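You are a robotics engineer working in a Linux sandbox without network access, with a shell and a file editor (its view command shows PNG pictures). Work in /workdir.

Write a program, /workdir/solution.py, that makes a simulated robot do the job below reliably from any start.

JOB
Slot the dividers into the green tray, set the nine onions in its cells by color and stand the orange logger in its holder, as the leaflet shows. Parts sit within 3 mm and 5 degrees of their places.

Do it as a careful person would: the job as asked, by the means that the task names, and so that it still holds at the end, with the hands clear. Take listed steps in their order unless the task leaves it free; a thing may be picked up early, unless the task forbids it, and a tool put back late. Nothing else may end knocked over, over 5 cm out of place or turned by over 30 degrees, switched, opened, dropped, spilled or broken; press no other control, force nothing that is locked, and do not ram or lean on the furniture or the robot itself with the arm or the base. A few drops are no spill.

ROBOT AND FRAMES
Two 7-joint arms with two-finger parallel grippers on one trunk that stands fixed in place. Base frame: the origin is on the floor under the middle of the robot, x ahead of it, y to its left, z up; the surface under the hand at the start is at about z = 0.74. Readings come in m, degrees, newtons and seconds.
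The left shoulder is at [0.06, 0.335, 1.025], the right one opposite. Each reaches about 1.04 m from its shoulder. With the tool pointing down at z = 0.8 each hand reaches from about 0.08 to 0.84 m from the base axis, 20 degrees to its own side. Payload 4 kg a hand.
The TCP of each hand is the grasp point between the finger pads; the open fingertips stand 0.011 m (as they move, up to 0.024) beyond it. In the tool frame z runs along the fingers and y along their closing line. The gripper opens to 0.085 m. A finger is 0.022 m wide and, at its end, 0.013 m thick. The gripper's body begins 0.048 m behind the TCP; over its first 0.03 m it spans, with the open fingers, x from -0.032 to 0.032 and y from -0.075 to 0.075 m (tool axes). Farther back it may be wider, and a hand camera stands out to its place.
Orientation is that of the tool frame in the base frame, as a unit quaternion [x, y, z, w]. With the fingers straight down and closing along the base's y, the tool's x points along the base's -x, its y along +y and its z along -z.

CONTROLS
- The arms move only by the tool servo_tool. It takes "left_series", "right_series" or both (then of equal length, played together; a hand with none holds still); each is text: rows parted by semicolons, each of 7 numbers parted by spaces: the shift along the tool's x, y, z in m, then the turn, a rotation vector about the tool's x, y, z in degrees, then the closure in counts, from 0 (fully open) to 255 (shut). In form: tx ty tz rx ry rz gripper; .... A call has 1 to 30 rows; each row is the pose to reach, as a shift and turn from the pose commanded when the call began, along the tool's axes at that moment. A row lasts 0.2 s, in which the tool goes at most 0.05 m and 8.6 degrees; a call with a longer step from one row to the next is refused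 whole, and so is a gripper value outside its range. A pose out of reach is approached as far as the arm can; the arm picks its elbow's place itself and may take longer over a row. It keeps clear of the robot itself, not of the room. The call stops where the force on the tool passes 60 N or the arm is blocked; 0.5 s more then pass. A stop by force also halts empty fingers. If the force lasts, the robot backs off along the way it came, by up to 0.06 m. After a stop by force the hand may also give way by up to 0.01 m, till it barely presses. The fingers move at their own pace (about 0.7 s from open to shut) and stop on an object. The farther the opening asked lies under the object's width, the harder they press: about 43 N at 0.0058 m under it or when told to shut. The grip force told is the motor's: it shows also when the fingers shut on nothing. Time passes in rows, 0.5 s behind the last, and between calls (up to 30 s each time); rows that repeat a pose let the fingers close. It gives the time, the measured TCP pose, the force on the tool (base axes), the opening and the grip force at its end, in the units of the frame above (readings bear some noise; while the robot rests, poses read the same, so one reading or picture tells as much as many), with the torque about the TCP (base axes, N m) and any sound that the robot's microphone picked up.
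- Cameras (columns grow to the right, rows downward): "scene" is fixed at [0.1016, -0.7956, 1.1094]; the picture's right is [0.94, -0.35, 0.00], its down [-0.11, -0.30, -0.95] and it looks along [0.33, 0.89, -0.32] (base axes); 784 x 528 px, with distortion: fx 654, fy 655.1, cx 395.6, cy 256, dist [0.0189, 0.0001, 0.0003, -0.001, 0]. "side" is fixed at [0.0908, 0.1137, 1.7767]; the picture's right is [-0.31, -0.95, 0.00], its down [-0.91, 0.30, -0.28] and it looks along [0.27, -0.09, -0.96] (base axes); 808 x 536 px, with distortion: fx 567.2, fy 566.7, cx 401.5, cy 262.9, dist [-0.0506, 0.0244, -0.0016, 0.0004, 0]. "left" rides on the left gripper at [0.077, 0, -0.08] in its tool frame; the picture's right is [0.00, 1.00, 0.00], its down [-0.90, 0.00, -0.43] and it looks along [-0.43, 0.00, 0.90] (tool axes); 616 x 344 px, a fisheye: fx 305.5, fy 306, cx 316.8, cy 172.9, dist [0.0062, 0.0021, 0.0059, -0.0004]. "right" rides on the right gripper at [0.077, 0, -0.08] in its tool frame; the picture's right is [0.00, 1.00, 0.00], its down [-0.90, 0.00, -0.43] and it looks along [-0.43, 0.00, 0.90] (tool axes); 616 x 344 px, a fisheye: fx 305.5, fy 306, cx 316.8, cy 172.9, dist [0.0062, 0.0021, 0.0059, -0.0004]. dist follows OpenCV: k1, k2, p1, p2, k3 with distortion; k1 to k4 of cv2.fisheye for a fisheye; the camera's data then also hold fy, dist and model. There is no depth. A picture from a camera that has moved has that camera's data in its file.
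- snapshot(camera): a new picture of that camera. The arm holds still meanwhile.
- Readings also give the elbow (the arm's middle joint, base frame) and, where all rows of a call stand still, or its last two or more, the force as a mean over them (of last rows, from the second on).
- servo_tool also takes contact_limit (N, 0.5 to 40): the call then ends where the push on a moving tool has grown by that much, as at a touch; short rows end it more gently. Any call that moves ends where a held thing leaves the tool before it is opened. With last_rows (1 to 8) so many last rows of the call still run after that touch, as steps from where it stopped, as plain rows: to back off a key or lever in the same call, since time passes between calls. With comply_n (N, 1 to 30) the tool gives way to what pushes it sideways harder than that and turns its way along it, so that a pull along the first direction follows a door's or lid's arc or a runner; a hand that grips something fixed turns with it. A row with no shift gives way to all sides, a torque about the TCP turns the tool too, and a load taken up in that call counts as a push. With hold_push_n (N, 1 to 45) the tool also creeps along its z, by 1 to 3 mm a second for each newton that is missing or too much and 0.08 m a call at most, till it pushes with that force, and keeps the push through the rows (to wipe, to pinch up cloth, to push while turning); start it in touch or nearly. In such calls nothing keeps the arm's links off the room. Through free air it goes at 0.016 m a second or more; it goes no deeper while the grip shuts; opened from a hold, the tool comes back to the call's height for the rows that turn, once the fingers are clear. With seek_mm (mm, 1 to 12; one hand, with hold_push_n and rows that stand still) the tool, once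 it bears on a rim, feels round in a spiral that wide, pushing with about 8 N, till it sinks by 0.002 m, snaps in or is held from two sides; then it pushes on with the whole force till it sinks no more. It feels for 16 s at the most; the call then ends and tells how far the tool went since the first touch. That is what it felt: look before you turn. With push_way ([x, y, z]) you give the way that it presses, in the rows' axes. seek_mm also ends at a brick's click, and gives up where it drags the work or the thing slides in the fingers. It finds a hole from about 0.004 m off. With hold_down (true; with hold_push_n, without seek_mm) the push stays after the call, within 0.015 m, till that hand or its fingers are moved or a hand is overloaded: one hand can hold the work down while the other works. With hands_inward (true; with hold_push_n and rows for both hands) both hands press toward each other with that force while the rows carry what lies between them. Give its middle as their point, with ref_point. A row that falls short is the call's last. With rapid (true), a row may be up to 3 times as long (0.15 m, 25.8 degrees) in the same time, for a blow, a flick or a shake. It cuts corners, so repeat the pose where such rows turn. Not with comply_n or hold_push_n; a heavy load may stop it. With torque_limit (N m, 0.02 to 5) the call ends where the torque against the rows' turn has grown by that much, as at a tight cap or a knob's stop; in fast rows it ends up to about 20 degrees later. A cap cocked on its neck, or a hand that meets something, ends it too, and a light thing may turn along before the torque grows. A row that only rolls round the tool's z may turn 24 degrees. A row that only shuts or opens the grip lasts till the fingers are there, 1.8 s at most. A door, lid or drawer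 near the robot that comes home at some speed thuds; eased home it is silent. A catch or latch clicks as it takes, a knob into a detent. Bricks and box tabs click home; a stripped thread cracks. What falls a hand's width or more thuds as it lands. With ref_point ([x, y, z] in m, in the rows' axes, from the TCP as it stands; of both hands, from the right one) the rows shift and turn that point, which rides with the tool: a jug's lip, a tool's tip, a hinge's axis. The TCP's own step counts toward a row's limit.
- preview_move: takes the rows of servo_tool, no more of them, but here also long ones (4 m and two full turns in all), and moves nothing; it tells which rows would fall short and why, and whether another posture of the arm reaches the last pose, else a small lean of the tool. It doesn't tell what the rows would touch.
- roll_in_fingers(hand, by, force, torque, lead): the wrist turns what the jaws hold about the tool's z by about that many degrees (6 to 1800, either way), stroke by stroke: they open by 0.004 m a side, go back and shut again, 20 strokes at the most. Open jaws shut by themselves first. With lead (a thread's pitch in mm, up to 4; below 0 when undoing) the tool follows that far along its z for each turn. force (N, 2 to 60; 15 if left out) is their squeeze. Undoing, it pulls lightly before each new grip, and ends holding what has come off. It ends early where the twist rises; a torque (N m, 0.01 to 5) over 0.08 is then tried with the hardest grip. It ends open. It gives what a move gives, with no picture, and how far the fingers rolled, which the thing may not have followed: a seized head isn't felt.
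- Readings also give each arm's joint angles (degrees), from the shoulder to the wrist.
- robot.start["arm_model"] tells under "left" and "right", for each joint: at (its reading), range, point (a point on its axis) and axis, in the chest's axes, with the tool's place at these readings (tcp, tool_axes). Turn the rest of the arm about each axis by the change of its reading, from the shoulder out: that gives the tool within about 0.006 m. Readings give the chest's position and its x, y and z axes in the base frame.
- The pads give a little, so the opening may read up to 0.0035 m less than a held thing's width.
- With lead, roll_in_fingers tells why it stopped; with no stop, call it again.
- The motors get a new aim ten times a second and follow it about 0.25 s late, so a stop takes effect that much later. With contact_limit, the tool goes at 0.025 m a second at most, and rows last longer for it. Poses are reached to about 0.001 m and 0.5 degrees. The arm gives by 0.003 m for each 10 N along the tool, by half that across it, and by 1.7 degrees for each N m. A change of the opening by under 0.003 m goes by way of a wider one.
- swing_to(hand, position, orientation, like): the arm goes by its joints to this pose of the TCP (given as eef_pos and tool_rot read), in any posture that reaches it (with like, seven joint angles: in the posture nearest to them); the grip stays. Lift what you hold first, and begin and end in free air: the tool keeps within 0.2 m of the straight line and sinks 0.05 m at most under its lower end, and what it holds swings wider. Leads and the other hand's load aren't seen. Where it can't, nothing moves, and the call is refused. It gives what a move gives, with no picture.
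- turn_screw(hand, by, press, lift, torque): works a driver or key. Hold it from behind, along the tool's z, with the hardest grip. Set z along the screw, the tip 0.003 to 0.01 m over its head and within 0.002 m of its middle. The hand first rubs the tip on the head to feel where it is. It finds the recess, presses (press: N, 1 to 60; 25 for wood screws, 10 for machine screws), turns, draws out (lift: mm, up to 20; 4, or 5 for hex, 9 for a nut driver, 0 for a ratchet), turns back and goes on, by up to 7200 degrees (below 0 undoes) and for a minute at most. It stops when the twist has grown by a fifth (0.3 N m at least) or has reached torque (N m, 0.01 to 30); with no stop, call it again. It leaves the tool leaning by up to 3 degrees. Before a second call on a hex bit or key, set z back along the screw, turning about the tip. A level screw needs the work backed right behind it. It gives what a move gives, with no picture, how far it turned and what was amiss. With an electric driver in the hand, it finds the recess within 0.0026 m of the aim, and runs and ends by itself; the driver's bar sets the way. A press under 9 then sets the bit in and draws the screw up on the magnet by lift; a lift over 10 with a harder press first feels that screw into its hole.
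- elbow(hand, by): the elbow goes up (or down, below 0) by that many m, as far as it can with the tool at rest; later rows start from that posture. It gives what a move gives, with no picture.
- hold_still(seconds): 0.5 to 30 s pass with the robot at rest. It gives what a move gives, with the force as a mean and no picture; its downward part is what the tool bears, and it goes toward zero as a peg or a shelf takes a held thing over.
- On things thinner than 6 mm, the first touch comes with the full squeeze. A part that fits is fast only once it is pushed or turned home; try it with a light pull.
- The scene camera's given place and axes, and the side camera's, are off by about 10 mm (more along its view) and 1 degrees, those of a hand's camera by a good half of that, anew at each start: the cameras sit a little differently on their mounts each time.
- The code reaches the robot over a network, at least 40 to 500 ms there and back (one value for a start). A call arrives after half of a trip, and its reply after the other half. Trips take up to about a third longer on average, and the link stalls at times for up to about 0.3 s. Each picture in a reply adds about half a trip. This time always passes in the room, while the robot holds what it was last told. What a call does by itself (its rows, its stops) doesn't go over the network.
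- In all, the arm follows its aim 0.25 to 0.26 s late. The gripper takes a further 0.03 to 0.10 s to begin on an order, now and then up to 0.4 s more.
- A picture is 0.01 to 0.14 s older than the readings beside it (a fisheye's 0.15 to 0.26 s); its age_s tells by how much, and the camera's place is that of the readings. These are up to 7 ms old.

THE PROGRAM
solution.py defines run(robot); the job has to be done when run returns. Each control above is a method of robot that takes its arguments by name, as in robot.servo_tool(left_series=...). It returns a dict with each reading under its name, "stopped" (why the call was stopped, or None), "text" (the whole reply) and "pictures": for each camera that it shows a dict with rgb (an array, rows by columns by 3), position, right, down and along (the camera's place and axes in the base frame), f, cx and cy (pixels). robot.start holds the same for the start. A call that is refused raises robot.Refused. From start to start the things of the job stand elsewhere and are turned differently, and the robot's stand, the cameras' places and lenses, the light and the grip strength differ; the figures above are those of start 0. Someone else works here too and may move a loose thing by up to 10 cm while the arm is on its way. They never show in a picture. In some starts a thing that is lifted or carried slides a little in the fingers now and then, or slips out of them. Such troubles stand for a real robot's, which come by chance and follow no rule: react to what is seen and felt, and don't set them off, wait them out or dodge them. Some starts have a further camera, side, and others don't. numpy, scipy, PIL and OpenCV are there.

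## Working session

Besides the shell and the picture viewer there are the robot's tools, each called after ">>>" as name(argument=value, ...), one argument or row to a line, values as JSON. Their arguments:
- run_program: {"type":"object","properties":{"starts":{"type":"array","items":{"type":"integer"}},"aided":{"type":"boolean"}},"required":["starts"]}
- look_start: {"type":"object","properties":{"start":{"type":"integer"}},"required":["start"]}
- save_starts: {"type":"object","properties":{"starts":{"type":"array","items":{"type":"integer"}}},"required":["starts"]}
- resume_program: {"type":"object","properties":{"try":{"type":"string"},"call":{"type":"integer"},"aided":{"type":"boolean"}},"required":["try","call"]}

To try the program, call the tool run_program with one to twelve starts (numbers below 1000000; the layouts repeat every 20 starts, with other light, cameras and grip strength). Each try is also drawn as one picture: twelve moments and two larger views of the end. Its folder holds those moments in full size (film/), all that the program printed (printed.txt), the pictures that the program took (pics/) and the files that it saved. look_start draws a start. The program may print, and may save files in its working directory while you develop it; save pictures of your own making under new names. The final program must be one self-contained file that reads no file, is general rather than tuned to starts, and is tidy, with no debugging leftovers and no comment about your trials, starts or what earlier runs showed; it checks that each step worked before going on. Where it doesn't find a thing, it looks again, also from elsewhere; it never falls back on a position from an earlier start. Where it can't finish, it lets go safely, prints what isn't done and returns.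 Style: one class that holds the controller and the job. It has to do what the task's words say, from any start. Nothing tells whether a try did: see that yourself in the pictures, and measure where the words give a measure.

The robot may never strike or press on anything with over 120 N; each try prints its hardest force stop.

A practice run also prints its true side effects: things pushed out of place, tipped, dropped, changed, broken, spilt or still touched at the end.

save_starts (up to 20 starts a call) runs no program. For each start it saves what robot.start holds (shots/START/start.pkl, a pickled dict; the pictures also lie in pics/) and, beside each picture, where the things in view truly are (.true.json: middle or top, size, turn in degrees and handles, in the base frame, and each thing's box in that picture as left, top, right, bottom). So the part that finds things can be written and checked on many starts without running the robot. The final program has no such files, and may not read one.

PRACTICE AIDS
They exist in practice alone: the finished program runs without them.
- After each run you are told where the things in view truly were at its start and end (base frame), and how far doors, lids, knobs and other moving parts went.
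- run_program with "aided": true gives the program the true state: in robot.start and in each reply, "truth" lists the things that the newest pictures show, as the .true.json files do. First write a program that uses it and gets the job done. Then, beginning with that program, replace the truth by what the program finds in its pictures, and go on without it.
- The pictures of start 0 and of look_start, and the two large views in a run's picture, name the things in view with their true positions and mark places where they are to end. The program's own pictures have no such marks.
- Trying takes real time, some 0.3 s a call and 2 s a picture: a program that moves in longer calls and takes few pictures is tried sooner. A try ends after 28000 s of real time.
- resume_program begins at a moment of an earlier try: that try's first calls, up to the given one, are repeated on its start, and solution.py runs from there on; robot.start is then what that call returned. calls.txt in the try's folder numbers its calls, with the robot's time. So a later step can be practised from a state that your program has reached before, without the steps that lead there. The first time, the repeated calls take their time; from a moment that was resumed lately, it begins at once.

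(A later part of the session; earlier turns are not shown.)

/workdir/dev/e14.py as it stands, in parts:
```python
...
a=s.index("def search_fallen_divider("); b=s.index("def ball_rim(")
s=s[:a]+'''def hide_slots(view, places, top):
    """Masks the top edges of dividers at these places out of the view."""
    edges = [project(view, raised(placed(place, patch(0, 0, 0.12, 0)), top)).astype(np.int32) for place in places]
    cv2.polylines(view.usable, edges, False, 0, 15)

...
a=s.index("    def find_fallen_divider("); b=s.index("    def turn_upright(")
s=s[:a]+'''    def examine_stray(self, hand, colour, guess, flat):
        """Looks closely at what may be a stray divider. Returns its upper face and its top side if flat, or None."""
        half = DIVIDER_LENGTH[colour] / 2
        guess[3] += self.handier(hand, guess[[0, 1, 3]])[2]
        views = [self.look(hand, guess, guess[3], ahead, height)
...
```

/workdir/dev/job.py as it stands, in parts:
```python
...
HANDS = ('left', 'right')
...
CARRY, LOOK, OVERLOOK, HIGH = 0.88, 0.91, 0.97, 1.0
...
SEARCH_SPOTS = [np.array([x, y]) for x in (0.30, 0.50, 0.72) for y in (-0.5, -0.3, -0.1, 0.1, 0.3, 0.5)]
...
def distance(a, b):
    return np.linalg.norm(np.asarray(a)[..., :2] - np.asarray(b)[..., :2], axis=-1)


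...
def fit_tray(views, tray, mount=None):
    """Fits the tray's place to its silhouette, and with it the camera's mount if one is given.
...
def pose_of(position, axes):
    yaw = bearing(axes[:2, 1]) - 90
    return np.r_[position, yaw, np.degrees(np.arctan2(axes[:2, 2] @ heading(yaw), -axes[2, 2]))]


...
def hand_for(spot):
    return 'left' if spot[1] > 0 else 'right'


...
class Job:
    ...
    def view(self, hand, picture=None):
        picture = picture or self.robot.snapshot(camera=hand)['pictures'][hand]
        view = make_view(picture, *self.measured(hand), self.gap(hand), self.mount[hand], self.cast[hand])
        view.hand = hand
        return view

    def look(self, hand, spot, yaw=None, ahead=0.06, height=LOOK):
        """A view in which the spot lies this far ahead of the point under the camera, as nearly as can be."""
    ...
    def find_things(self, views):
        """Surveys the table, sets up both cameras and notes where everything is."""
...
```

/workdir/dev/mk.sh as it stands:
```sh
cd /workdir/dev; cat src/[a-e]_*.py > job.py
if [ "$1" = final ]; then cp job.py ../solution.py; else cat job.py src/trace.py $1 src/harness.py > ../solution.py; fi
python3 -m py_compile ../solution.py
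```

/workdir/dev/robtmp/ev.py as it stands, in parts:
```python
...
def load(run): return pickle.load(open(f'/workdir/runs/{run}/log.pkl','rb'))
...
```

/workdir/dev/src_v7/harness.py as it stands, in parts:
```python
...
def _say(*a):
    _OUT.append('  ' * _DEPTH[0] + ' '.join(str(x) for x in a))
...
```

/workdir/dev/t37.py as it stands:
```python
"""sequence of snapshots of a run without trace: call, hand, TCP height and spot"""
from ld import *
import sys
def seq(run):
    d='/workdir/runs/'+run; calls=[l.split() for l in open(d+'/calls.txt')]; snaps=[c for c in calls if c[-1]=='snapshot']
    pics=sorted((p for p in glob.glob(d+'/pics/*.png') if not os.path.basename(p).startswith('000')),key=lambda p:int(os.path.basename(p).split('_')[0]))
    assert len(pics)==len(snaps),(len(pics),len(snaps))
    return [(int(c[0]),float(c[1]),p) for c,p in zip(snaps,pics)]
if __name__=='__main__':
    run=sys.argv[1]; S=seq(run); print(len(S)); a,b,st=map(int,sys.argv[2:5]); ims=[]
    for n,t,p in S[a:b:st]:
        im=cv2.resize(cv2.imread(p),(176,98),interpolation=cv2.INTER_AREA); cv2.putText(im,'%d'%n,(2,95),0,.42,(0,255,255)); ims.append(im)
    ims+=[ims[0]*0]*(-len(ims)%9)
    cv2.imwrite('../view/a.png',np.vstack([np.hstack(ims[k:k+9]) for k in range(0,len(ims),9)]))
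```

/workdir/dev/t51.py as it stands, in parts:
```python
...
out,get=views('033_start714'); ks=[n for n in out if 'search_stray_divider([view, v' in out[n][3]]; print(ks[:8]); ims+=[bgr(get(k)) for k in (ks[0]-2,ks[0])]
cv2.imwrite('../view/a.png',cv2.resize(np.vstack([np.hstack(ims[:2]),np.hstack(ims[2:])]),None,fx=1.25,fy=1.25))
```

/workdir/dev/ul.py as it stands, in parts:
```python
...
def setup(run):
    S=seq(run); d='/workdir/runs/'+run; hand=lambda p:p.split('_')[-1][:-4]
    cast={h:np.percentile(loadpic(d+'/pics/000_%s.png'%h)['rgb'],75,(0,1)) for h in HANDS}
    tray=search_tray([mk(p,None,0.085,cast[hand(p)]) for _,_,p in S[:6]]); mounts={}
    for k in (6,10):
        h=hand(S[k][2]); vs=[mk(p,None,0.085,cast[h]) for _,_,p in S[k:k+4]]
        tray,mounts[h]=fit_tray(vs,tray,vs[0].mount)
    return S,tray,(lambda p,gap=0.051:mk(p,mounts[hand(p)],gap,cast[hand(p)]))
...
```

>>> run_program(
  starts=[1500,1521,1542,1563,1584,1605,1626,1647,1668,1689],
)

```text
start 1500: the program ran to its end; ended at 1172 s after 494 calls; force stops 0; side effects: none; picture: runs/046_start1500/film.png
truly, at the start (base frame, m): trial tray middle [0.398, 0.107, 0.758], turned 88.0 degrees; white divider middle [0.374, 0.356, 0.766], turned -16.0 degrees; blue divider middle [0.393, 0.426, 0.766], turned -16.0 degrees; white divider middle [0.364, 0.322, 0.766], turned -16.0 degrees; blue divider middle [0.383, 0.391, 0.766], turned -16.0 degrees; humidity logger middle [0.528, 0.33, 0.769], turned 43.0 degrees; small white onion middle [0.386, -0.232, 0.761], turned -94.0 degrees; small brown onion middle [0.49, -0.328, 0.762], turned -83.0 degrees; small red onion middle [0.292, -0.09, 0.761], turned -109.0 degrees; small brown onion middle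 [0.496, -0.097, 0.762], turned -11.0 degrees; small red onion middle [0.267, -0.35, 0.761], turned -101.0 degrees; small white onion middle [0.502, -0.182, 0.761], turned 119.0 degrees; small red onion middle [0.392, -0.312, 0.761], turned -81.0 degrees; small white onion middle [0.386, -0.109, 0.761], turned 173.0 degrees; small brown onion middle [0.278, -0.202, 0.762], turned 48.0 degrees; leaflet middle [0.752, 0.022, 0.873], turned -93.0 degrees
truly, at the end (base frame, m): trial tray middle [0.4, 0.103, 0.758], turned 88.0 degrees; white divider middle [0.352, 0.089, 0.761], turned -92.0 degrees; blue divider middle [0.39, 0.128, 0.761], turned -2.0 degrees; white divider middle [0.425, 0.087, 0.761], turned -92.0 degrees; blue divider middle [0.388, 0.048, 0.761], turned -2.0 degrees; humidity logger middle [0.314, 0.228, 0.774], turned -8.0 degrees; small white onion middle [0.391, 0.168, 0.766], turned -77.0 degrees; small brown onion middle [0.463, 0.087, 0.767], turned -43.0 degrees; small red onion middle [0.313, 0.009, 0.766], turned -91.0 degrees; small brown onion middle [0.317, 0.17, 0.767], turned -14.0 degrees; small red onion middle [0.388, 0.087, 0.766], turned -74.0 degrees; small white onion middle [0.46, 0.006, 0.766], turned 138.0 degrees; small red onion middle [0.466, 0.167, 0.766], turned -41.0 degrees; small white onion middle [0.315, 0.091, 0.766], turned 180.0 degrees; small brown onion middle [0.387, 0.008, 0.767], turned 76.0 degrees; air nozzle middle [0.369, 0.621, 0.763], turned 180.0 degrees
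truly, parts that move: brown mailer left inner wall turns from 90 (shut) to 0 (open) degrees: 0 at the start, 0 to 0 on the way, 0 at the end
A step failed: the white onion is off its place.

start 1521: the program ran to its end; ended at 922 s after 437 calls; force stops 0; side effects: none; picture: runs/046_start1521/film.png
truly, at the start (base frame, m): trial tray middle [0.382, 0.074, 0.758], turned -90.0 degrees; white divider middle [0.399, 0.358, 0.766], turned 18.0 degrees; blue divider middle [0.377, 0.427, 0.766], turned 18.0 degrees; white divider middle [0.41, 0.324, 0.766], turned 18.0 degrees; blue divider middle [0.388, 0.393, 0.766], turned 18.0 degrees; humidity logger middle [0.611, 0.401, 0.769], turned 59.0 degrees; small white onion middle [0.38, -0.195, 0.761], turned -104.0 degrees; small brown onion middle [0.471, -0.275, 0.762], turned -88.0 degrees; small red onion middle [0.282, -0.113, 0.761], turned 124.0 degrees; small brown onion middle [0.474, -0.149, 0.762], turned 23.0 degrees; small red onion middle [0.272, -0.325, 0.761], turned 52.0 degrees; small white onion middle [0.587, -0.209, 0.761], turned 112.0 degrees; small red onion middle [0.378, -0.322, 0.761], turned -12.0 degrees; small white onion middle [0.367, -0.113, 0.761], turned 136.0 degrees; small brown onion middle [0.288, -0.202, 0.762], turned 63.0 degrees; leaflet middle [0.693, 0.08, 0.873], turned -87.0 degrees
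truly, at the end (base frame, m): trial tray middle [0.386, 0.07, 0.758], turned -90.0 degrees; white divider middle [0.434, 0.086, 0.761], turned -91.0 degrees; blue divider middle [0.397, 0.046, 0.761], turned 0.0 degrees; white divider middle [0.36, 0.086, 0.761], turned -90.0 degrees; blue divider middle [0.398, 0.126, 0.761], turned 0.0 degrees; humidity logger middle [0.475, -0.052, 0.774], turned -31.0 degrees; small white onion middle [0.396, 0.006, 0.766], turned -83.0 degrees; small brown onion middle [0.471, 0.005, 0.767], turned -58.0 degrees; small red onion middle [0.472, 0.164, 0.766], turned 124.0 degrees; small brown onion middle [0.323, 0.087, 0.767], turned 44.0 degrees; small red onion middle [0.396, 0.086, 0.766], turned 81.0 degrees; small white onion middle [0.47, 0.085, 0.766], turned 63.0 degrees; small red onion middle [0.323, 0.007, 0.766], turned 29.0 degrees; small white onion middle [0.323, 0.166, 0.766], turned 137.0 degrees; small brown onion middle [0.397, 0.165, 0.767], turned 92.0 degrees; air nozzle middle [0.369, 0.621, 0.763], turned 180.0 degrees
truly, parts that move: brown mailer left inner wall turns from 90 (shut) to 0 (open) degrees: 0 at the start, 0 to 0 on the way, 0 at the end

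start 1542: the program ran to its end; ended at 1163 s after 574 calls; force stops 0; side effects: none; picture: runs/046_start1542/film.png
truly, at the start (base frame, m): trial tray middle [0.49, 0.008, 0.758], turned 2.0 degrees; white divider middle [0.442, 0.329, 0.766], turned 36.0 degrees; blue divider middle [0.401, 0.388, 0.766], turned 36.0 degrees; white divider middle [0.463, 0.3, 0.766], turned 36.0 degrees; blue divider middle [0.422, 0.358, 0.766], turned 36.0 degrees; humidity logger middle [0.622, 0.28, 0.769], turned 180.0 degrees; small white onion middle [0.472, -0.252, 0.761], turned -107.0 degrees; small brown onion middle [0.539, -0.344, 0.762], turned -113.0 degrees; small red onion middle [0.292, -0.172, 0.761], turned 58.0 degrees; small brown onion middle [0.486, -0.169, 0.762], turned 16.0 degrees; small red onion middle [0.416, -0.427, 0.761], turned 159.0 degrees; small white onion middle [0.702, -0.23, 0.761], turned 124.0 degrees; small red onion middle [0.405, -0.332, 0.761], turned 64.0 degrees; small white onion middle [0.397, -0.205, 0.761], turned 3.0 degrees; small brown onion middle [0.328, -0.291, 0.762], turned -166.0 degrees; leaflet middle [0.812, 0.114, 0.873], turned -84.0 degrees
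truly, at the end (base frame, m): trial tray middle [0.495, 0.006, 0.758], turned 2.0 degrees; white divider middle [0.477, 0.053, 0.761], turned 2.0 degrees; blue divider middle [0.519, 0.018, 0.761], turned -88.0 degrees; white divider middle [0.48, -0.021, 0.761], turned 2.0 degrees; blue divider middle [0.439, 0.015, 0.761], turned -88.0 degrees; humidity logger middle [0.614, 0.101, 0.774], turned -170.0 degrees; small white onion middle [0.476, 0.091, 0.766], turned -66.0 degrees; small brown onion middle [0.557, 0.094, 0.767], turned -62.0 degrees; small red onion middle [0.562, -0.055, 0.766], turned 79.0 degrees; small brown onion middle [0.4, 0.015, 0.767], turned 7.0 degrees; small red onion middle [0.397, 0.087, 0.766], turned -140.0 degrees; small white onion middle [0.402, -0.061, 0.766], turned -96.0 degrees; small red onion middle [0.48, 0.016, 0.766], turned 115.0 degrees; small white onion middle [0.56, 0.019, 0.766], turned 34.0 degrees; small brown onion middle [0.481, -0.058, 0.767], turned -125.0 degrees; driver module middle [0.364, 0.571, 0.764], turned -90.0 degrees
truly, parts that move: brown mailer left inner wall turns from 90 (shut) to 0 (open) degrees: 0 at the start, 0 to 0 on the way, 0 at the end
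A step failed: the white onion is off its place.
A step failed: the tray could not be measured.
A step failed: the tray could not be measured.
A step failed: the tray could not be measured.
A step failed: the tray could not be measured.
A step failed: the tray could not be measured.
A step failed: the tray could not be measured.
Not done: the logger at 138, 79 mm in the tray; the tray could not be measured.

start 1563: the program ran to its end; ended at 1031 s after 437 calls; force stops 0; side effects: none; picture: runs/046_start1563/film.png
truly, at the start (base frame, m): trial tray middle [0.354, 0.13, 0.758], turned -94.0 degrees; white divider middle [0.354, 0.398, 0.766], turned -29.0 degrees; blue divider middle [0.389, 0.461, 0.766], turned -29.0 degrees; white divider middle [0.337, 0.366, 0.766], turned -29.0 degrees; blue divider middle [0.371, 0.43, 0.766], turned -29.0 degrees; humidity logger middle [0.525, 0.221, 0.769], turned -90.0 degrees; small white onion middle [0.392, -0.182, 0.761], turned -94.0 degrees; small brown onion middle [0.565, -0.21, 0.762], turned -76.0 degrees; small red onion middle [0.302, -0.093, 0.761], turned 116.0 degrees; small brown onion middle [0.533, 0.013, 0.762], turned 8.0 degrees; small red onion middle [0.276, -0.205, 0.761], turned 133.0 degrees; small white onion middle [0.525, -0.091, 0.761], turned 124.0 degrees; small red onion middle [0.516, -0.293, 0.761], turned -119.0 degrees; small white onion middle [0.437, -0.087, 0.761], turned 139.0 degrees; small brown onion middle [0.373, -0.253, 0.762], turned 69.0 degrees; leaflet middle [0.718, 0.141, 0.873], turned -83.0 degrees
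truly, at the end (base frame, m): trial tray middle [0.356, 0.127, 0.758], turned -94.0 degrees; white divider middle [0.405, 0.139, 0.761], turned -94.0 degrees; blue divider middle [0.366, 0.102, 0.761], turned -4.0 degrees; white divider middle [0.331, 0.144, 0.761], turned -94.0 degrees; blue divider middle [0.371, 0.181, 0.761], turned -4.0 degrees; humidity logger middle [0.437, 0.0, 0.774], turned -130.0 degrees; small white onion middle [0.442, 0.136, 0.766], turned -79.0 degrees; small brown onion middle [0.294, 0.146, 0.767], turned -49.0 degrees; small red onion middle [0.447, 0.216, 0.766], turned 131.0 degrees; small brown onion middle [0.374, 0.222, 0.767], turned 5.0 degrees; small red onion middle [0.288, 0.067, 0.766], turned 158.0 degrees; small white onion middle [0.3, 0.226, 0.766], turned 131.0 degrees; small red onion middle [0.367, 0.142, 0.766], turned -91.0 degrees; small white onion middle [0.363, 0.062, 0.766], turned 144.0 degrees; small brown onion middle [0.436, 0.057, 0.767], turned 84.0 degrees; brown mailer left inner wall middle [0.363, -0.556, 0.741], turned to 0.0 degrees (shut 90.0, open 0.0)
truly, parts that move: brown mailer left inner wall turns from 90 (shut) to 0 (open) degrees: 0 at the start, 0 to 0 on the way, 0 at the end

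start 1584: the program ran to its end; ended at 970 s after 474 calls; force stops 0; side effects: none; picture: runs/046_start1584/film.png
truly, at the start (base frame, m): trial tray middle [0.37, 0.119, 0.758], turned 174.0 degrees; white divider middle [0.379, 0.361, 0.766], turned 24.0 degrees; blue divider middle [0.349, 0.427, 0.766], turned 24.0 degrees; white divider middle [0.394, 0.328, 0.766], turned 24.0 degrees; blue divider middle [0.364, 0.394, 0.766], turned 24.0 degrees; humidity logger middle [0.583, 0.346, 0.769], turned 30.0 degrees; small white onion middle [0.4, -0.188, 0.761], turned 104.0 degrees; small brown onion middle [0.454, -0.269, 0.762], turned -102.0 degrees; small red onion middle [0.293, -0.074, 0.761], turned 121.0 degrees; small brown onion middle [0.478, -0.108, 0.762], turned 31.0 degrees; small red onion middle [0.26, -0.246, 0.761], turned 85.0 degrees; small white onion middle [0.548, -0.206, 0.761], turned -70.0 degrees; small red onion middle [0.326, -0.232, 0.761], turned 179.0 degrees; small white onion middle [0.385, -0.092, 0.761], turned 143.0 degrees; small brown onion middle [0.253, -0.157, 0.762], turned 54.0 degrees; wooden comb stand middle [0.372, 0.377, 0.75], turned -66.0 degrees
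truly, at the end (base frame, m): trial tray middle [0.373, 0.115, 0.758], turned 174.0 degrees; white divider middle [0.384, 0.065, 0.761], turned -6.0 degrees; blue divider middle [0.348, 0.106, 0.761], turned -96.0 degrees; white divider middle [0.392, 0.139, 0.761], turned -6.0 degrees; blue divider middle [0.427, 0.098, 0.761], turned -96.0 degrees; humidity logger middle [0.243, 0.038, 0.774], turned -2.0 degrees; small white onion middle [0.38, 0.028, 0.766], turned 110.0 degrees; small brown onion middle [0.396, 0.175, 0.767], turned -69.0 degrees; small red onion middle [0.315, 0.184, 0.766], turned 126.0 degrees; small brown onion middle [0.467, 0.093, 0.767], turned 27.0 degrees; small red onion middle [0.461, 0.02, 0.766], turned 60.0 degrees; small white onion middle [0.473, 0.167, 0.766], turned 1.0 degrees; small red onion middle [0.387, 0.101, 0.766], turned -176.0 degrees; small white onion middle [0.308, 0.111, 0.766], turned 134.0 degrees; small brown onion middle [0.299, 0.037, 0.767], turned 66.0 degrees; brown mailer left inner wall middle [0.363, -0.556, 0.741], turned to 0.0 degrees (shut 90.0, open 0.0)
truly, parts that move: brown mailer left inner wall turns from 90 (shut) to 0 (open) degrees: 0 at the start, 0 to 0 on the way, 0 at the end
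A step failed: the white onion is off its place.

start 1605: the program ran to its end; ended at 2757 s after 1255 calls; force stops 0; side effects: none; picture: runs/046_start1605/film.png
truly, at the start (base frame, m): trial tray middle [0.355, 0.16, 0.758], turned -87.0 degrees; white divider middle [0.347, 0.425, 0.766], turned -15.0 degrees; blue divider middle [0.366, 0.495, 0.766], turned -15.0 degrees; white divider middle [0.337, 0.39, 0.766], turned -15.0 degrees; blue divider middle [0.356, 0.46, 0.766], turned -15.0 degrees; humidity logger middle [0.517, 0.303, 0.769], turned -17.0 degrees; small white onion middle [0.39, -0.137, 0.761], turned -139.0 degrees; small brown onion middle [0.459, -0.283, 0.762], turned -126.0 degrees; small red onion middle [0.269, -0.075, 0.761], turned 150.0 degrees; small brown onion middle [0.452, -0.041, 0.762], turned 4.0 degrees; small red onion middle [0.285, -0.338, 0.761], turned 90.0 degrees; small white onion middle [0.548, -0.144, 0.761], turned 127.0 degrees; small red onion middle [0.359, -0.28, 0.761], turned -7.0 degrees; small white onion middle [0.357, -0.042, 0.761], turned -83.0 degrees; small brown onion middle [0.301, -0.208, 0.762], turned 74.0 degrees; leaflet middle [0.732, 0.26, 0.873], turned -101.0 degrees
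truly, at the end (base frame, m): trial tray middle [0.357, 0.156, 0.758], turned -86.0 degrees; white divider middle [0.403, 0.174, 0.761], turned -86.0 degrees; blue divider middle [0.37, 0.132, 0.761], turned 4.0 degrees; white divider middle [0.331, 0.17, 0.761], turned -86.0 degrees; blue divider middle [0.364, 0.212, 0.761], turned 4.0 degrees; humidity logger middle [0.454, 0.04, 0.774], turned -67.0 degrees; small white onion middle [0.441, 0.177, 0.766], turned -129.0 degrees; small brown onion middle [0.293, 0.167, 0.767], turned -91.0 degrees; small red onion middle [0.434, 0.256, 0.766], turned 173.0 degrees; small brown onion middle [0.447, 0.097, 0.767], turned 7.0 degrees; small red onion middle [0.285, -0.338, 0.761], turned 90.0 degrees; small white onion middle [0.286, 0.247, 0.766], turned 152.0 degrees; small red onion middle [0.366, 0.172, 0.766], turned 16.0 degrees; small white onion middle [0.372, 0.093, 0.766], turned -70.0 degrees; small brown onion middle [0.36, 0.252, 0.767], turned 107.0 degrees; brown mailer left inner wall middle [0.363, -0.556, 0.741], turned to 0.0 degrees (shut 90.0, open 0.0)
truly, parts that move: brown mailer left inner wall turns from 90 (shut) to 0 (open) degrees: 0 at the start, 0 to 0 on the way, 0 at the end
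A step failed: the white divider slipped out of the fingers.
A step failed: the blue divider slipped out of the fingers.
A step failed: the blue divider slipped out of the fingers.
A step failed: the blue divider slipped out of the fingers.
A step failed: the left arm could not get to its place.
A step failed: the left arm could not get to its place.
A step failed: the right arm could not get to its place.
A step failed: the right arm could not get to its place.
A step failed: the right arm could not get to its place.
A step failed: the right arm could not get to its place.
A step failed: the right arm could not get to its place.
A step failed: the right arm could not get to its place.
A step failed: the right arm could not get to its place.
A step failed: the right arm could not get to its place.
A step failed: the right arm could not get to its place.
A step failed: the right arm could not get to its place.
A step failed: the right arm could not get to its place.
A step failed: the left arm could not get to its place.
A step failed: the right arm could not get to its place.
A step failed: the right arm could not get to its place.
A step failed: the right arm could not get to its place.
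A step failed: the right arm could not get to its place.
A step failed: the right arm could not get to its place.
A step failed: the right arm could not get to its place.
A step failed: the right arm could not get to its place.
A step failed: the right arm could not get to its place.
A step failed: the right arm could not get to its place.
A step failed: the right arm could not get to its place.
A step failed: the right arm could not get to its place.
Not done: the red onion at 80, -74 mm in the tray; the right arm could not get to its place.

start 1626: the program ran to its end; ended at 897 s after 441 calls; force stops 0; side effects: none; picture: runs/046_start1626/film.png
truly, at the start (base frame, m): trial tray middle [0.365, 0.18, 0.758], turned -87.0 degrees; white divider middle [0.42, 0.439, 0.766], turned 8.0 degrees; blue divider middle [0.411, 0.51, 0.766], turned 8.0 degrees; white divider middle [0.425, 0.403, 0.766], turned 8.0 degrees; blue divider middle [0.415, 0.475, 0.766], turned 8.0 degrees; humidity logger middle [0.553, 0.277, 0.769], turned -110.0 degrees; small white onion middle [0.393, -0.129, 0.761], turned -15.0 degrees; small brown onion middle [0.498, -0.188, 0.762], turned -122.0 degrees; small red onion middle [0.259, -0.013, 0.761], turned 148.0 degrees; small brown onion middle [0.575, 0.077, 0.762], turned 51.0 degrees; small red onion middle [0.264, -0.276, 0.761], turned -19.0 degrees; small white onion middle [0.528, -0.015, 0.761], turned -178.0 degrees; small red onion middle [0.431, -0.27, 0.761], turned 27.0 degrees; small white onion middle [0.426, -0.039, 0.761], turned 149.0 degrees; small brown onion middle [0.298, -0.101, 0.762], turned 24.0 degrees; wooden comb stand middle [0.418, 0.457, 0.75], turned -82.0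 degrees
truly, at the end (base frame, m): trial tray middle [0.368, 0.174, 0.758], turned -87.0 degrees; white divider middle [0.415, 0.193, 0.761], turned -87.0 degrees; blue divider middle [0.381, 0.151, 0.761], turned 3.0 degrees; white divider middle [0.341, 0.189, 0.761], turned -87.0 degrees; blue divider middle [0.376, 0.231, 0.761], turned 3.0 degrees; humidity logger middle [0.465, 0.058, 0.774], turned -150.0 degrees; small white onion middle [0.383, 0.111, 0.766], turned -3.0 degrees; small brown onion middle [0.305, 0.187, 0.767], turned -106.0 degrees; small red onion middle [0.447, 0.274, 0.766], turned 171.0 degrees; small brown onion middle [0.373, 0.271, 0.767], turned 55.0 degrees; small red onion middle [0.309, 0.106, 0.766], turned 13.0 degrees; small white onion middle [0.452, 0.195, 0.766], turned -175.0 degrees; small red onion middle [0.379, 0.193, 0.766], turned 62.0 degrees; small white onion middle [0.301, 0.265, 0.766], turned 153.0 degrees; small brown onion middle [0.457, 0.116, 0.767], turned 46.0 degrees; brown mailer left outer wall middle [0.363, -0.575, 0.741], turned to -0.0 degrees (shut 90.0, open 0.0)
truly, parts that move: brown mailer left outer wall turns from 90 (shut) to 0 (open) degrees: -0 at the start, -0 to -0 on the way, -0 at the end; brown mailer left back ear turns from 90 (shut) to 0 (open) degrees: 0 at the start, 0 to 0 on the way, 0 at the end; brown mailer left inner wall turns from 90 (shut) to 0 (open) degrees: 0 at the start, 0 to 0 on the way, 0 at the end

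start 1647: the program ran to its end; ended at 919 s after 455 calls; force stops 0; side effects: none; picture: runs/046_start1647/film.png
truly, at the start (base frame, m): trial tray middle [0.538, 0.11, 0.758], turned -87.0 degrees; white divider middle [0.495, 0.366, 0.766], turned 5.0 degrees; blue divider middle [0.489, 0.438, 0.766], turned 5.0 degrees; white divider middle [0.499, 0.33, 0.766], turned 5.0 degrees; blue divider middle [0.492, 0.402, 0.766], turned 5.0 degrees; humidity logger middle [0.777, 0.331, 0.769], turned -133.0 degrees; small white onion middle [0.436, -0.218, 0.761], turned -118.0 degrees; small brown onion middle [0.574, -0.302, 0.762], turned -96.0 degrees; small red onion middle [0.38, -0.103, 0.761], turned -151.0 degrees; small brown onion middle [0.545, -0.09, 0.762], turned -8.0 degrees; small red onion middle [0.454, -0.402, 0.761], turned 169.0 degrees; small white onion middle [0.666, -0.153, 0.761], turned 176.0 degrees; small red onion middle [0.386, -0.313, 0.761], turned -26.0 degrees; small white onion middle [0.469, -0.108, 0.761], turned 65.0 degrees; small brown onion middle [0.356, -0.198, 0.762], turned 90.0 degrees; wooden comb stand middle [0.494, 0.384, 0.75], turned -85.0 degrees
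truly, at the end (base frame, m): trial tray middle [0.541, 0.107, 0.758], turned -87.0 degrees; white divider middle [0.588, 0.125, 0.761], turned -87.0 degrees; blue divider middle [0.553, 0.083, 0.761], turned 3.0 degrees; white divider middle [0.514, 0.121, 0.761], turned -87.0 degrees; blue divider middle [0.549, 0.162, 0.761], turned 3.0 degrees; humidity logger middle [0.638, -0.01, 0.774], turned -174.0 degrees; small white onion middle [0.624, 0.127, 0.766], turned -97.0 degrees; small brown onion middle [0.478, 0.12, 0.767], turned -52.0 degrees; small red onion middle [0.62, 0.207, 0.766], turned -139.0 degrees; small brown onion middle [0.63, 0.047, 0.767], turned -6.0 degrees; small red onion middle [0.55, 0.122, 0.766], turned -137.0 degrees; small white onion middle [0.555, 0.043, 0.766], turned -179.0 degrees; small red onion middle [0.481, 0.039, 0.766], turned 17.0 degrees; small white onion middle [0.473, 0.198, 0.766], turned 78.0 degrees; small brown onion middle [0.546, 0.204, 0.767], turned 112.0 degrees; driver module middle [0.414, 0.621, 0.764], turned -90.0 degrees
truly, parts that move: brown mailer left inner wall turns from 90 (shut) to 0 (open) degrees: 0 at the start, 0 to 0 on the way, 0 at the end

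start 1668: the program ran to its end; ended at 913 s after 438 calls; force stops 0; side effects: none; picture: runs/046_start1668/film.png
truly, at the start (base frame, m): trial tray middle [0.43, 0.117, 0.758], turned -90.0 degrees; white divider middle [0.352, 0.352, 0.766], turned -20.0 degrees; blue divider middle [0.377, 0.419, 0.766], turned -20.0 degrees; white divider middle [0.339, 0.318, 0.766], turned -20.0 degrees; blue divider middle [0.364, 0.386, 0.766], turned -20.0 degrees; humidity logger middle [0.507, 0.289, 0.769], turned 58.0 degrees; small white onion middle [0.352, -0.248, 0.761], turned -101.0 degrees; small brown onion middle [0.549, -0.205, 0.762], turned -102.0 degrees; small red onion middle [0.278, -0.111, 0.761], turned 161.0 degrees; small brown onion middle [0.5, -0.111, 0.762], turned 24.0 degrees; small red onion middle [0.316, -0.405, 0.761], turned 80.0 degrees; small white onion middle [0.465, -0.236, 0.761], turned 117.0 degrees; small red onion middle [0.547, -0.366, 0.761], turned 140.0 degrees; small white onion middle [0.368, -0.105, 0.761], turned 121.0 degrees; small brown onion middle [0.275, -0.209, 0.762], turned 64.0 degrees; leaflet middle [0.735, -0.031, 0.873], turned -96.0 degrees
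truly, at the end (base frame, m): trial tray middle [0.433, 0.113, 0.758], turned -90.0 degrees; white divider middle [0.481, 0.128, 0.761], turned -90.0 degrees; blue divider middle [0.443, 0.088, 0.761], turned 0.0 degrees; white divider middle [0.406, 0.128, 0.761], turned -90.0 degrees; blue divider middle [0.444, 0.168, 0.761], turned 0.0 degrees; humidity logger middle [0.522, -0.009, 0.774], turned 68.0 degrees; small white onion middle [0.37, 0.209, 0.766], turned -80.0 degrees; small brown onion middle [0.519, 0.049, 0.767], turned -101.0 degrees; small red onion middle [0.517, 0.208, 0.766], turned 180.0 degrees; small brown onion middle [0.371, 0.129, 0.767], turned 35.0 degrees; small red onion middle [0.37, 0.048, 0.766], turned 141.0 degrees; small white onion middle [0.518, 0.128, 0.766], turned 148.0 degrees; small red onion middle [0.443, 0.127, 0.766], turned -179.0 degrees; small white onion middle [0.442, 0.048, 0.766], turned 140.0 degrees; small brown onion middle [0.443, 0.209, 0.767], turned 92.0 degrees; air nozzle middle [0.369, 0.621, 0.763], turned 180.0 degrees
truly, parts that move: brown mailer left inner wall turns from 90 (shut) to 0 (open) degrees: 0 at the start, 0 to 0 on the way, 0 at the end

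start 1689: the program ran to its end; ended at 888 s after 443 calls; force stops 0; side effects: none; picture: runs/046_start1689/film.png
truly, at the start (base frame, m): trial tray middle [0.404, 0.114, 0.758], turned -171.0 degrees; white divider middle [0.422, 0.345, 0.766], turned 17.0 degrees; blue divider middle [0.401, 0.414, 0.766], turned 17.0 degrees; white divider middle [0.432, 0.31, 0.766], turned 17.0 degrees; blue divider middle [0.411, 0.379, 0.766], turned 17.0 degrees; humidity logger middle [0.589, 0.304, 0.769], turned 146.0 degrees; small white onion middle [0.391, -0.229, 0.761], turned -97.0 degrees; small brown onion middle [0.472, -0.234, 0.762], turned -108.0 degrees; small red onion middle [0.266, -0.108, 0.761], turned 147.0 degrees; small brown onion middle [0.474, -0.146, 0.762], turned 27.0 degrees; small red onion middle [0.326, -0.381, 0.761], turned -120.0 degrees; small white onion middle [0.639, -0.229, 0.761], turned 73.0 degrees; small red onion middle [0.406, -0.397, 0.761], turned 63.0 degrees; small white onion middle [0.361, -0.129, 0.761], turned 155.0 degrees; small brown onion middle [0.305, -0.214, 0.762], turned 66.0 degrees; leaflet middle [0.764, 0.116, 0.873], turned -91.0 degrees
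truly, at the end (base frame, m): trial tray middle [0.409, 0.112, 0.758], turned -171.0 degrees; white divider middle [0.432, 0.066, 0.761], turned 9.0 degrees; blue divider middle [0.387, 0.097, 0.761], turned -81.0 degrees; white divider middle [0.421, 0.139, 0.761], turned 9.0 degrees; blue divider middle [0.466, 0.109, 0.761], turned -81.0 degrees; humidity logger middle [0.302, 0.004, 0.774], turned 147.0 degrees; small white onion middle [0.437, 0.031, 0.766], turned -78.0 degrees; small brown onion middle [0.505, 0.115, 0.767], turned -60.0 degrees; small red onion middle [0.516, 0.041, 0.766], turned 177.0 degrees; small brown onion middle [0.358, 0.018, 0.767], turned 37.0 degrees; small red onion middle [0.336, 0.165, 0.766], turned -52.0 degrees; small white onion middle [0.347, 0.09, 0.766], turned 121.0 degrees; small red onion middle [0.427, 0.102, 0.766], turned 131.0 degrees; small white onion middle [0.495, 0.188, 0.766], turned -178.0 degrees; small brown onion middle [0.415, 0.176, 0.767], turned 93.0 degrees; air nozzle middle [0.369, 0.621, 0.763], turned 180.0 degrees
truly, parts that move: brown mailer left inner wall turns from 90 (shut) to 0 (open) degrees: 0 at the start, 0 to 0 on the way, 0 at the end
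```

```bash
cd /workdir; awk '$4!="servo_tool" && $4!="snapshot" && $4!="hold_still"{printf "%s:%s:%s ", $1,$2,$4}' runs/046_start1605/calls.txt | cut -c1-2500; echo; cd dev; python3 - <<'E'
from ul import *
S=seq('046_start1605'); out=[]
for n,t,p in S:
    if t<900: continue
    d=json.load(open(p[:-4]+'.json')); F=Rotation.from_matrix(np.c_[d['right'],d['down'],d['along']]).as_matrix(); tool=F@M0.T
    q=pose_of(np.array(d['position'])-tool@[0.077,0,-0.08],tool); out.append('%d%s(%.2f,%.2f,%.2f,%.0f)'%(n,p.split('_')[-1][0],*q[:4]))
print(' '.join(out[:120]))
E
```

```text
79:210.0:elbow 341:748.3:elbow 343:750.3:elbow 345:752.2:elbow 442:956.7:elbow 444:961.2:elbow 446:963.2:elbow 448:970.2:elbow 474:1033.5:elbow 477:1040.0:elbow 479:1042.1:elbow 481:1044.3:elbow 483:1049.3:elbow 486:1057.3:elbow 511:1120.0:elbow 514:1126.4:elbow 516:1128.5:elbow 518:1130.8:elbow 520:1135.7:elbow 523:1144.1:elbow 531:1164.5:elbow 549:1209.2:elbow 552:1215.9:elbow 554:1218.1:elbow 556:1220.2:elbow 558:1225.2:elbow 561:1233.3:elbow 586:1296.8:elbow 589:1303.1:elbow 591:1305.3:elbow 593:1307.4:elbow 595:1312.4:elbow 598:1320.7:elbow 623:1383.3:elbow 626:1390.0:elbow 628:1392.1:elbow 630:1394.3:elbow 632:1399.2:elbow 636:1409.2:elbow 657:1450.4:elbow 659:1452.4:elbow 661:1454.3:elbow 663:1456.3:elbow 665:1458.3:elbow 667:1460.2:elbow 669:1462.2:elbow 671:1464.2:elbow 673:1466.1:elbow 675:1468.2:elbow 677:1470.2:elbow 679:1472.1:elbow 681:1474.1:elbow 683:1476.1:elbow 685:1478.0:elbow 687:1480.0:elbow 689:1481.9:elbow 691:1483.9:elbow 751:1617.8:elbow 753:1619.7:elbow 755:1621.7:elbow 782:1685.0:elbow 785:1691.3:elbow 787:1693.5:elbow 789:1695.6:elbow 791:1700.7:elbow 794:1708.8:elbow 819:1769.1:elbow 822:1775.6:elbow 824:1777.8:elbow 826:1779.9:elbow 828:1784.9:elbow 831:1793.2:elbow 839:1811.8:elbow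 857:1856.7:elbow 860:1863.4:elbow 862:1865.6:elbow 864:1867.7:elbow 866:1872.7:elbow 869:1880.8:elbow 894:1940.1:elbow 897:1946.4:elbow 899:1948.6:elbow 901:1950.7:elbow 903:1955.7:elbow 906:1963.9:elbow 914:1983.0:elbow 932:2026.8:elbow 935:2033.5:elbow 937:2035.6:elbow 939:2037.8:elbow 941:2042.8:elbow 944:2046.7:elbow 948:2056.7:elbow 960:2079.2:elbow 968:2097.5:elbow 971:2104.4:elbow 1031:2243.6:elbow 1034:2250.1:elbow 1036:2252.2:elbow 1038:2254.4:elbow 1040:2259.4:elbow 1043:2267.4:elbow 1068:2327.5:elbow 1071:2333.7:elbow 1073:2335.9:elbow 1075:2338.0:elbow 1077:2343.0:elbow 1080:2351.2:elbow 1088:2369.9:elbow 1106:2413.2:elbow 1109:2419.4:elbow 1111:2421.7:elbow 1113:2423.9:elbow 1115:2428.9:elbow 1118:2437.2:elbow 1143:2497.8:elbow 1146:2504.1:elbow 1148:2506.2:elbow 1150:2508.4:elbow 1152:2513.4:elbow 1155:2521.5:elbow 1163:2541.7:elbow 1181:2585.1:elbow 1184:2591.3:elbow 1186:2593.5:elbow 1188:2595.7:elbow 1190:2600.6:elbow 1193:2608.8:elbow 1218:2669.5:elbow 1221:2675.5:elbow 1223:2677.7:elbow 1225:2679.8:elbow 1227:2684.8:elbow 1230:2689.2:elbow 1233:2696.3:elbow 

419l(0.29,-0.18,0.88,-250) 428l(0.31,0.22,0.91,-217) 437l(0.33,0.28,0.91,-218) 439l(0.26,0.12,0.91,-218) 449l(0.26,0.12,0.91,-217) 451l(0.27,0.09,0.97,-137) 453l(0.29,0.11,0.97,-224) 455l(0.37,0.30,0.97,82) 457l(0.48,0.11,0.97,-208) 459l(0.48,0.30,0.97,-184) 461l(0.32,0.50,0.97,-71) 463l(0.48,0.49,0.97,-160) 465l(0.68,0.11,0.97,-199) 467l(0.70,0.30,0.97,-183) 469l(0.70,0.49,0.97,-151) 472r(0.29,-0.11,0.97,-136) 475r(0.48,-0.11,0.97,-152) 484r(0.26,0.05,0.91,-135) 488l(0.25,0.07,0.97,-234) 490l(0.29,0.11,0.97,-224) 492l(0.48,0.11,0.97,-208) 494l(0.37,0.30,0.97,82) 496l(0.48,0.30,0.97,-185) 498l(0.33,0.50,0.97,-71) 500l(0.68,0.11,0.97,-199) 502l(0.48,0.49,0.97,-160) 504l(0.70,0.30,0.97,-183) 506l(0.70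,0.49,0.97,-151) 509r(0.29,-0.11,0.97,-136) 512r(0.49,-0.11,0.97,-152) 521r(0.26,0.06,0.91,-136) 525l(0.25,0.07,0.97,-233) 527l(0.29,0.11,0.97,-224) 529l(0.48,0.11,0.97,-208) 532l(0.37,0.30,0.97,82) 534l(0.48,0.30,0.97,-185) 536l(0.33,0.50,0.97,-71) 538l(0.68,0.11,0.97,-200) 540l(0.48,0.49,0.97,-160) 542l(0.70,0.30,0.97,-183) 544l(0.70,0.49,0.97,-151) 547r(0.29,-0.11,0.97,-136) 550r(0.49,-0.11,0.97,-152) 559r(0.26,0.05,0.91,-136) 563l(0.26,0.07,0.97,-233) 565l(0.29,0.11,0.97,-224) 567l(0.49,0.11,0.97,-208) 569l(0.37,0.30,0.97,82) 571l(0.48,0.30,0.97,-185) 573l(0.32,0.50,0.97,-71) 575l(0.68,0.11,0.97,-200) 577l(0.48,0.49,0.97,-160) 579l(0.70,0.30,0.97,-183) 581l(0.70,0.49,0.97,-151) 584r(0.29,-0.11,0.97,-136) 587r(0.48,-0.11,0.97,-152) 596r(0.27,0.06,0.91,-136) 600l(0.25,0.07,0.97,-233) 602l(0.29,0.11,0.97,-224) 604l(0.48,0.11,0.97,-208) 606l(0.37,0.30,0.97,82) 608l(0.48,0.30,0.97,-185) 610l(0.32,0.50,0.97,-71) 612l(0.68,0.11,0.97,-200) 614l(0.48,0.49,0.97,-160) 616l(0.70,0.30,0.97,-183) 618l(0.70,0.49,0.97,-151) 621r(0.29,-0.11,0.97,-136) 624r(0.49,-0.11,0.97,-152) 633r(0.26,0.13,0.91,-136) 637r(0.43,-0.28,0.88,-170) 646r(0.31,0.12,0.91,-136) 655r(0.26,0.13,0.91,-136) 693r(0.43,-0.00,0.91,-120) 697l(0.49,0.30,0.88,-180) 706l(0.31,0.23,0.91,-230) 715l(0.42,0.07,0.91,-230) 717l(0.34,0.13,0.91,-177) 726l(0.34,0.21,0.91,-177) 736l(0.41,0.13,0.91,-218) 738l(0.40,0.20,0.91,-218) 740l(0.40,0.29,0.91,-218) 742l(0.33,0.12,0.91,-218) 744l(0.33,0.20,0.91,-218) 746l(0.33,0.28,0.91,-218) 748l(0.26,0.12,0.91,-218) 757l(0.26,0.12,0.91,-218) 759l(0.26,0.09,0.97,-152) 761l(0.29,0.11,0.97,-224) 763l(0.37,0.30,0.97,82) 765l(0.48,0.11,0.97,-208) 767l(0.48,0.30,0.97,-184) 769l(0.32,0.50,0.97,-71) 771l(0.48,0.49,0.97,-160) 773l(0.68,0.10,0.97,-200) 775l(0.70,0.30,0.97,-183) 777l(0.70,0.49,0.97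,-151) 780r(0.28,-0.11,0.97,-136) 783r(0.48,-0.11,0.97,-152) 792r(0.26,0.06,0.91,-136) 796l(0.25,0.07,0.97,-234) 798l(0.29,0.11,0.97,-224) 800l(0.48,0.11,0.97,-208) 802l(0.37,0.30,0.97,82) 804l(0.48,0.30,0.97,-185) 806l(0.32,0.50,0.97,-71) 808l(0.68,0.11,0.97,-199) 810l(0.48,0.49,0.97,-160) 812l(0.70,0.30,0.97,-183) 814l(0.70,0.49,0.97,-151) 817r(0.29,-0.11,0.97,-136) 820r(0.48,-0.11,0.97,-152) 829r(0.26,0.06,0.91,-136) 833l(0.25,0.07,0.97,-233) 835l(0.29,0.11,0.97,-224) 837l(0.48,0.11,0.97,-208) 840l(0.37,0.30,0.97,82) 842l(0.48,0.30,0.97,-184) 844l(0.32,0.50,0.97,-71) 846l(0.68,0.10,0.97,-200)
```

View /workdir/runs/046_start1605/film.png

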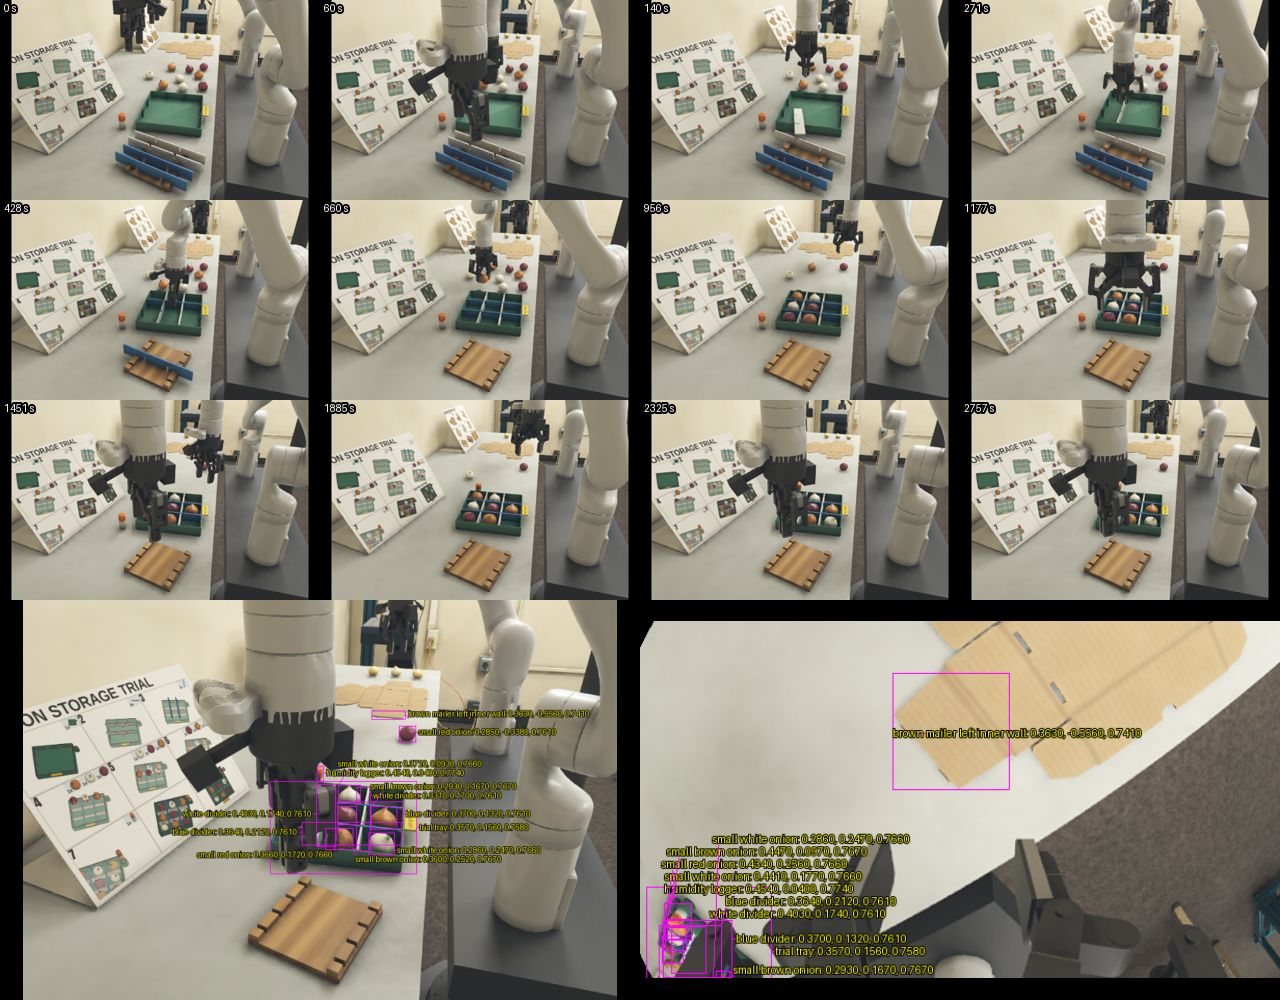

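```bash
cd /workdir/dev; OMP_NUM_THREADS=1 python3 - <<'E'
from ul import *
S,tray,get=setup('046_start1542'); ims=[]
for n,t,p in S:
    if n<425 and n%9: continue
    v=get(p,0.0 if 430<n else 0.051); fit=fit_tray([v],tray); q=pose_of(v.tcp,v.tool)
    if fit: tray=fit[0]
    if n>=425: print(n,os.path.basename(p),'(%.3f,%.3f,%.2f,%.0f)'%tuple(q[:4]),None if fit is None else fit[0].round(3),end=' | ')
    if n>=425: ims.append((n,v.raw[...,::-1].copy(),fit is None))
ims=[i for i in ims if i[2]][:6]
for n,im,_ in ims: cv2.putText(im,str(n),(5,20),0,.6,(0,0,255))
ims=[i[1] for i in ims]; ims+=[ims[0]*0]*(-len(ims)%2)
cv2.imwrite('../view/a.png',np.vstack([np.hstack(ims[k:k+2]) for k in range(0,len(ims),2)]))
E
cat > x12.py <<'E'


def EXPERIMENT(job):
    """The whole search sweep, from near the robot."""
    job.find_things([job.view(hand, job.state['pictures'][hand]) for hand in HANDS])
    print('things', len(job.things))
    for near in (np.array([0.26, 0.12]),):
        spots = sorted(SEARCH_SPOTS, key=lambda spot: (hand_for(spot) != hand_for(near), distance(spot, near)))
        for spot in [near] + spots:
            _say('SPOT', spot)
            try: job.look(hand_for(spot), spot, height=OVERLOOK)
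            except RuntimeError as e: print(spot, e)
E
sh mk.sh x12.py
```

```text
431 479_left.png (0.405,0.045,0.91,-200) [0.48  0.018 2.433] | 440 489_left.png (0.571,0.118,0.91,-200) [0.478 0.017 2.592] | 442 491_left.png (0.517,0.046,0.91,-267) [0.48  0.018 2.477] | 451 500_left.png (0.440,0.043,0.91,-267) [0.48  0.018 2.337] | 461 511_left.png (0.525,0.129,0.91,-227) [0.479 0.018 2.322] | 463 513_left.png (0.445,0.126,0.91,-227) [0.479 0.018 2.343] | 465 515_left.png (0.365,0.121,0.91,-227) [0.48  0.018 2.346] | 467 517_left.png (0.527,0.055,0.91,-227) [0.479 0.018 2.467] | 469 519_left.png (0.447,0.052,0.91,-227) [0.48  0.018 2.43 ] | 471 521_left.png (0.368,0.048,0.91,-227) [0.48  0.018 2.365] | 473 523_left.png (0.529,-0.019,0.91,-227) [0.479 0.018 2.392] | 475 525_left.png (0.450,-0.022,0.91,-227) [0.479 0.017 2.418] | 477 527_left.png (0.370,-0.025,0.91,-227) [0.48  0.018 2.395] | 479 529_left.png (0.571,0.086,0.91,-160) None | 481 531_left.png (0.466,0.027,0.97,-217) [0.48  0.018 2.444] | 483 534_left.png (0.584,0.092,0.93,-160) None | 485 536_left.png (0.466,0.028,0.97,-217) [0.479 0.018 2.464] | 487 538_left.png (0.598,0.097,0.94,-160) None | 489 540_left.png (0.468,0.029,0.97,-217) [0.48  0.018 2.453] | 491 542_left.png (0.613,0.102,0.95,-160) None | 493 544_left.png (0.467,0.028,0.97,-217) [0.479 0.018 2.483] | 495 546_left.png (0.571,0.087,0.91,-160) None | 497 548_left.png (0.466,0.027,0.97,-217) [0.48  0.018 2.459] | 499 550_left.png (0.584,0.092,0.92,-160) None | 501 552_left.png (0.466,0.027,0.97,-217) [0.48  0.018 2.487] | 503 554_left.png (0.599,0.098,0.94,-160) None | 505 556_left.png (0.466,0.028,0.97,-217) [0.48  0.018 2.475] | 507 558_left.png (0.613,0.102,0.95,-160) None | 509 560_left.png (0.466,0.029,0.97,-217) [0.48  0.018 2.438] | 511 563_left.png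 (0.570,0.086,0.91,-160) None | 513 565_left.png (0.466,0.027,0.97,-217) [0.479 0.018 2.459] | 515 567_left.png (0.584,0.091,0.92,-160) None | 517 569_left.png (0.466,0.028,0.97,-217) [0.48  0.018 2.48 ] | 519 571_left.png (0.598,0.096,0.94,-160) None | 521 573_left.png (0.468,0.028,0.97,-217) [0.48  0.018 2.5  ] | 523 575_left.png (0.612,0.103,0.96,-160) None | 525 577_left.png (0.466,0.027,0.97,-217) [0.479 0.018 2.458] | 527 579_left.png (0.570,0.086,0.91,-160) None | 529 581_left.png (0.466,0.028,0.97,-217) [0.479 0.018 2.465] | 531 583_left.png (0.585,0.091,0.93,-160) None | 533 585_left.png (0.466,0.028,0.97,-217) [0.48  0.018 2.446] | 535 587_left.png (0.599,0.097,0.94,-160) None | 537 589_left.png (0.465,0.028,0.97,-217) [0.479 0.018 2.45 ] | 539 591_left.png (0.612,0.103,0.96,-160) None | 541 594_left.png (0.465,0.028,0.97,-217) [0.479 0.018 2.45 ] | 543 596_left.png (0.571,0.086,0.91,-160) None | 545 598_left.png (0.466,0.029,0.97,-217) [0.479 0.018 2.473] | 547 600_left.png (0.586,0.091,0.92,-160) None | 549 602_left.png (0.467,0.027,0.97,-217) [0.479 0.018 2.501] | 551 604_left.png (0.598,0.097,0.94,-160) None | 553 606_left.png (0.465,0.027,0.97,-217) [0.479 0.018 2.466] | 555 608_left.png (0.612,0.102,0.96,-160) None | 557 610_left.png (0.466,0.027,0.97,-217) [0.479 0.018 2.46 ] | 559 612_left.png (0.570,0.087,0.91,-160) None | 561 614_left.png (0.467,0.029,0.97,-217) [0.48  0.017 2.428] | 563 616_left.png (0.584,0.091,0.93,-160) None | 565 618_left.png (0.466,0.029,0.97,-217) [0.48  0.018 2.48 ] | 567 620_left.png (0.598,0.096,0.94,-160) None | 569 622_left.png (0.467,0.027,0.97,-217) [0.479 0.018 2.498] | 571 624_left.png (0.610,0.102,0.95,-160) None | 573 627_left.png (0.465,0.027,0.97,-217) [0.48  0.018 2.478] | 
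```

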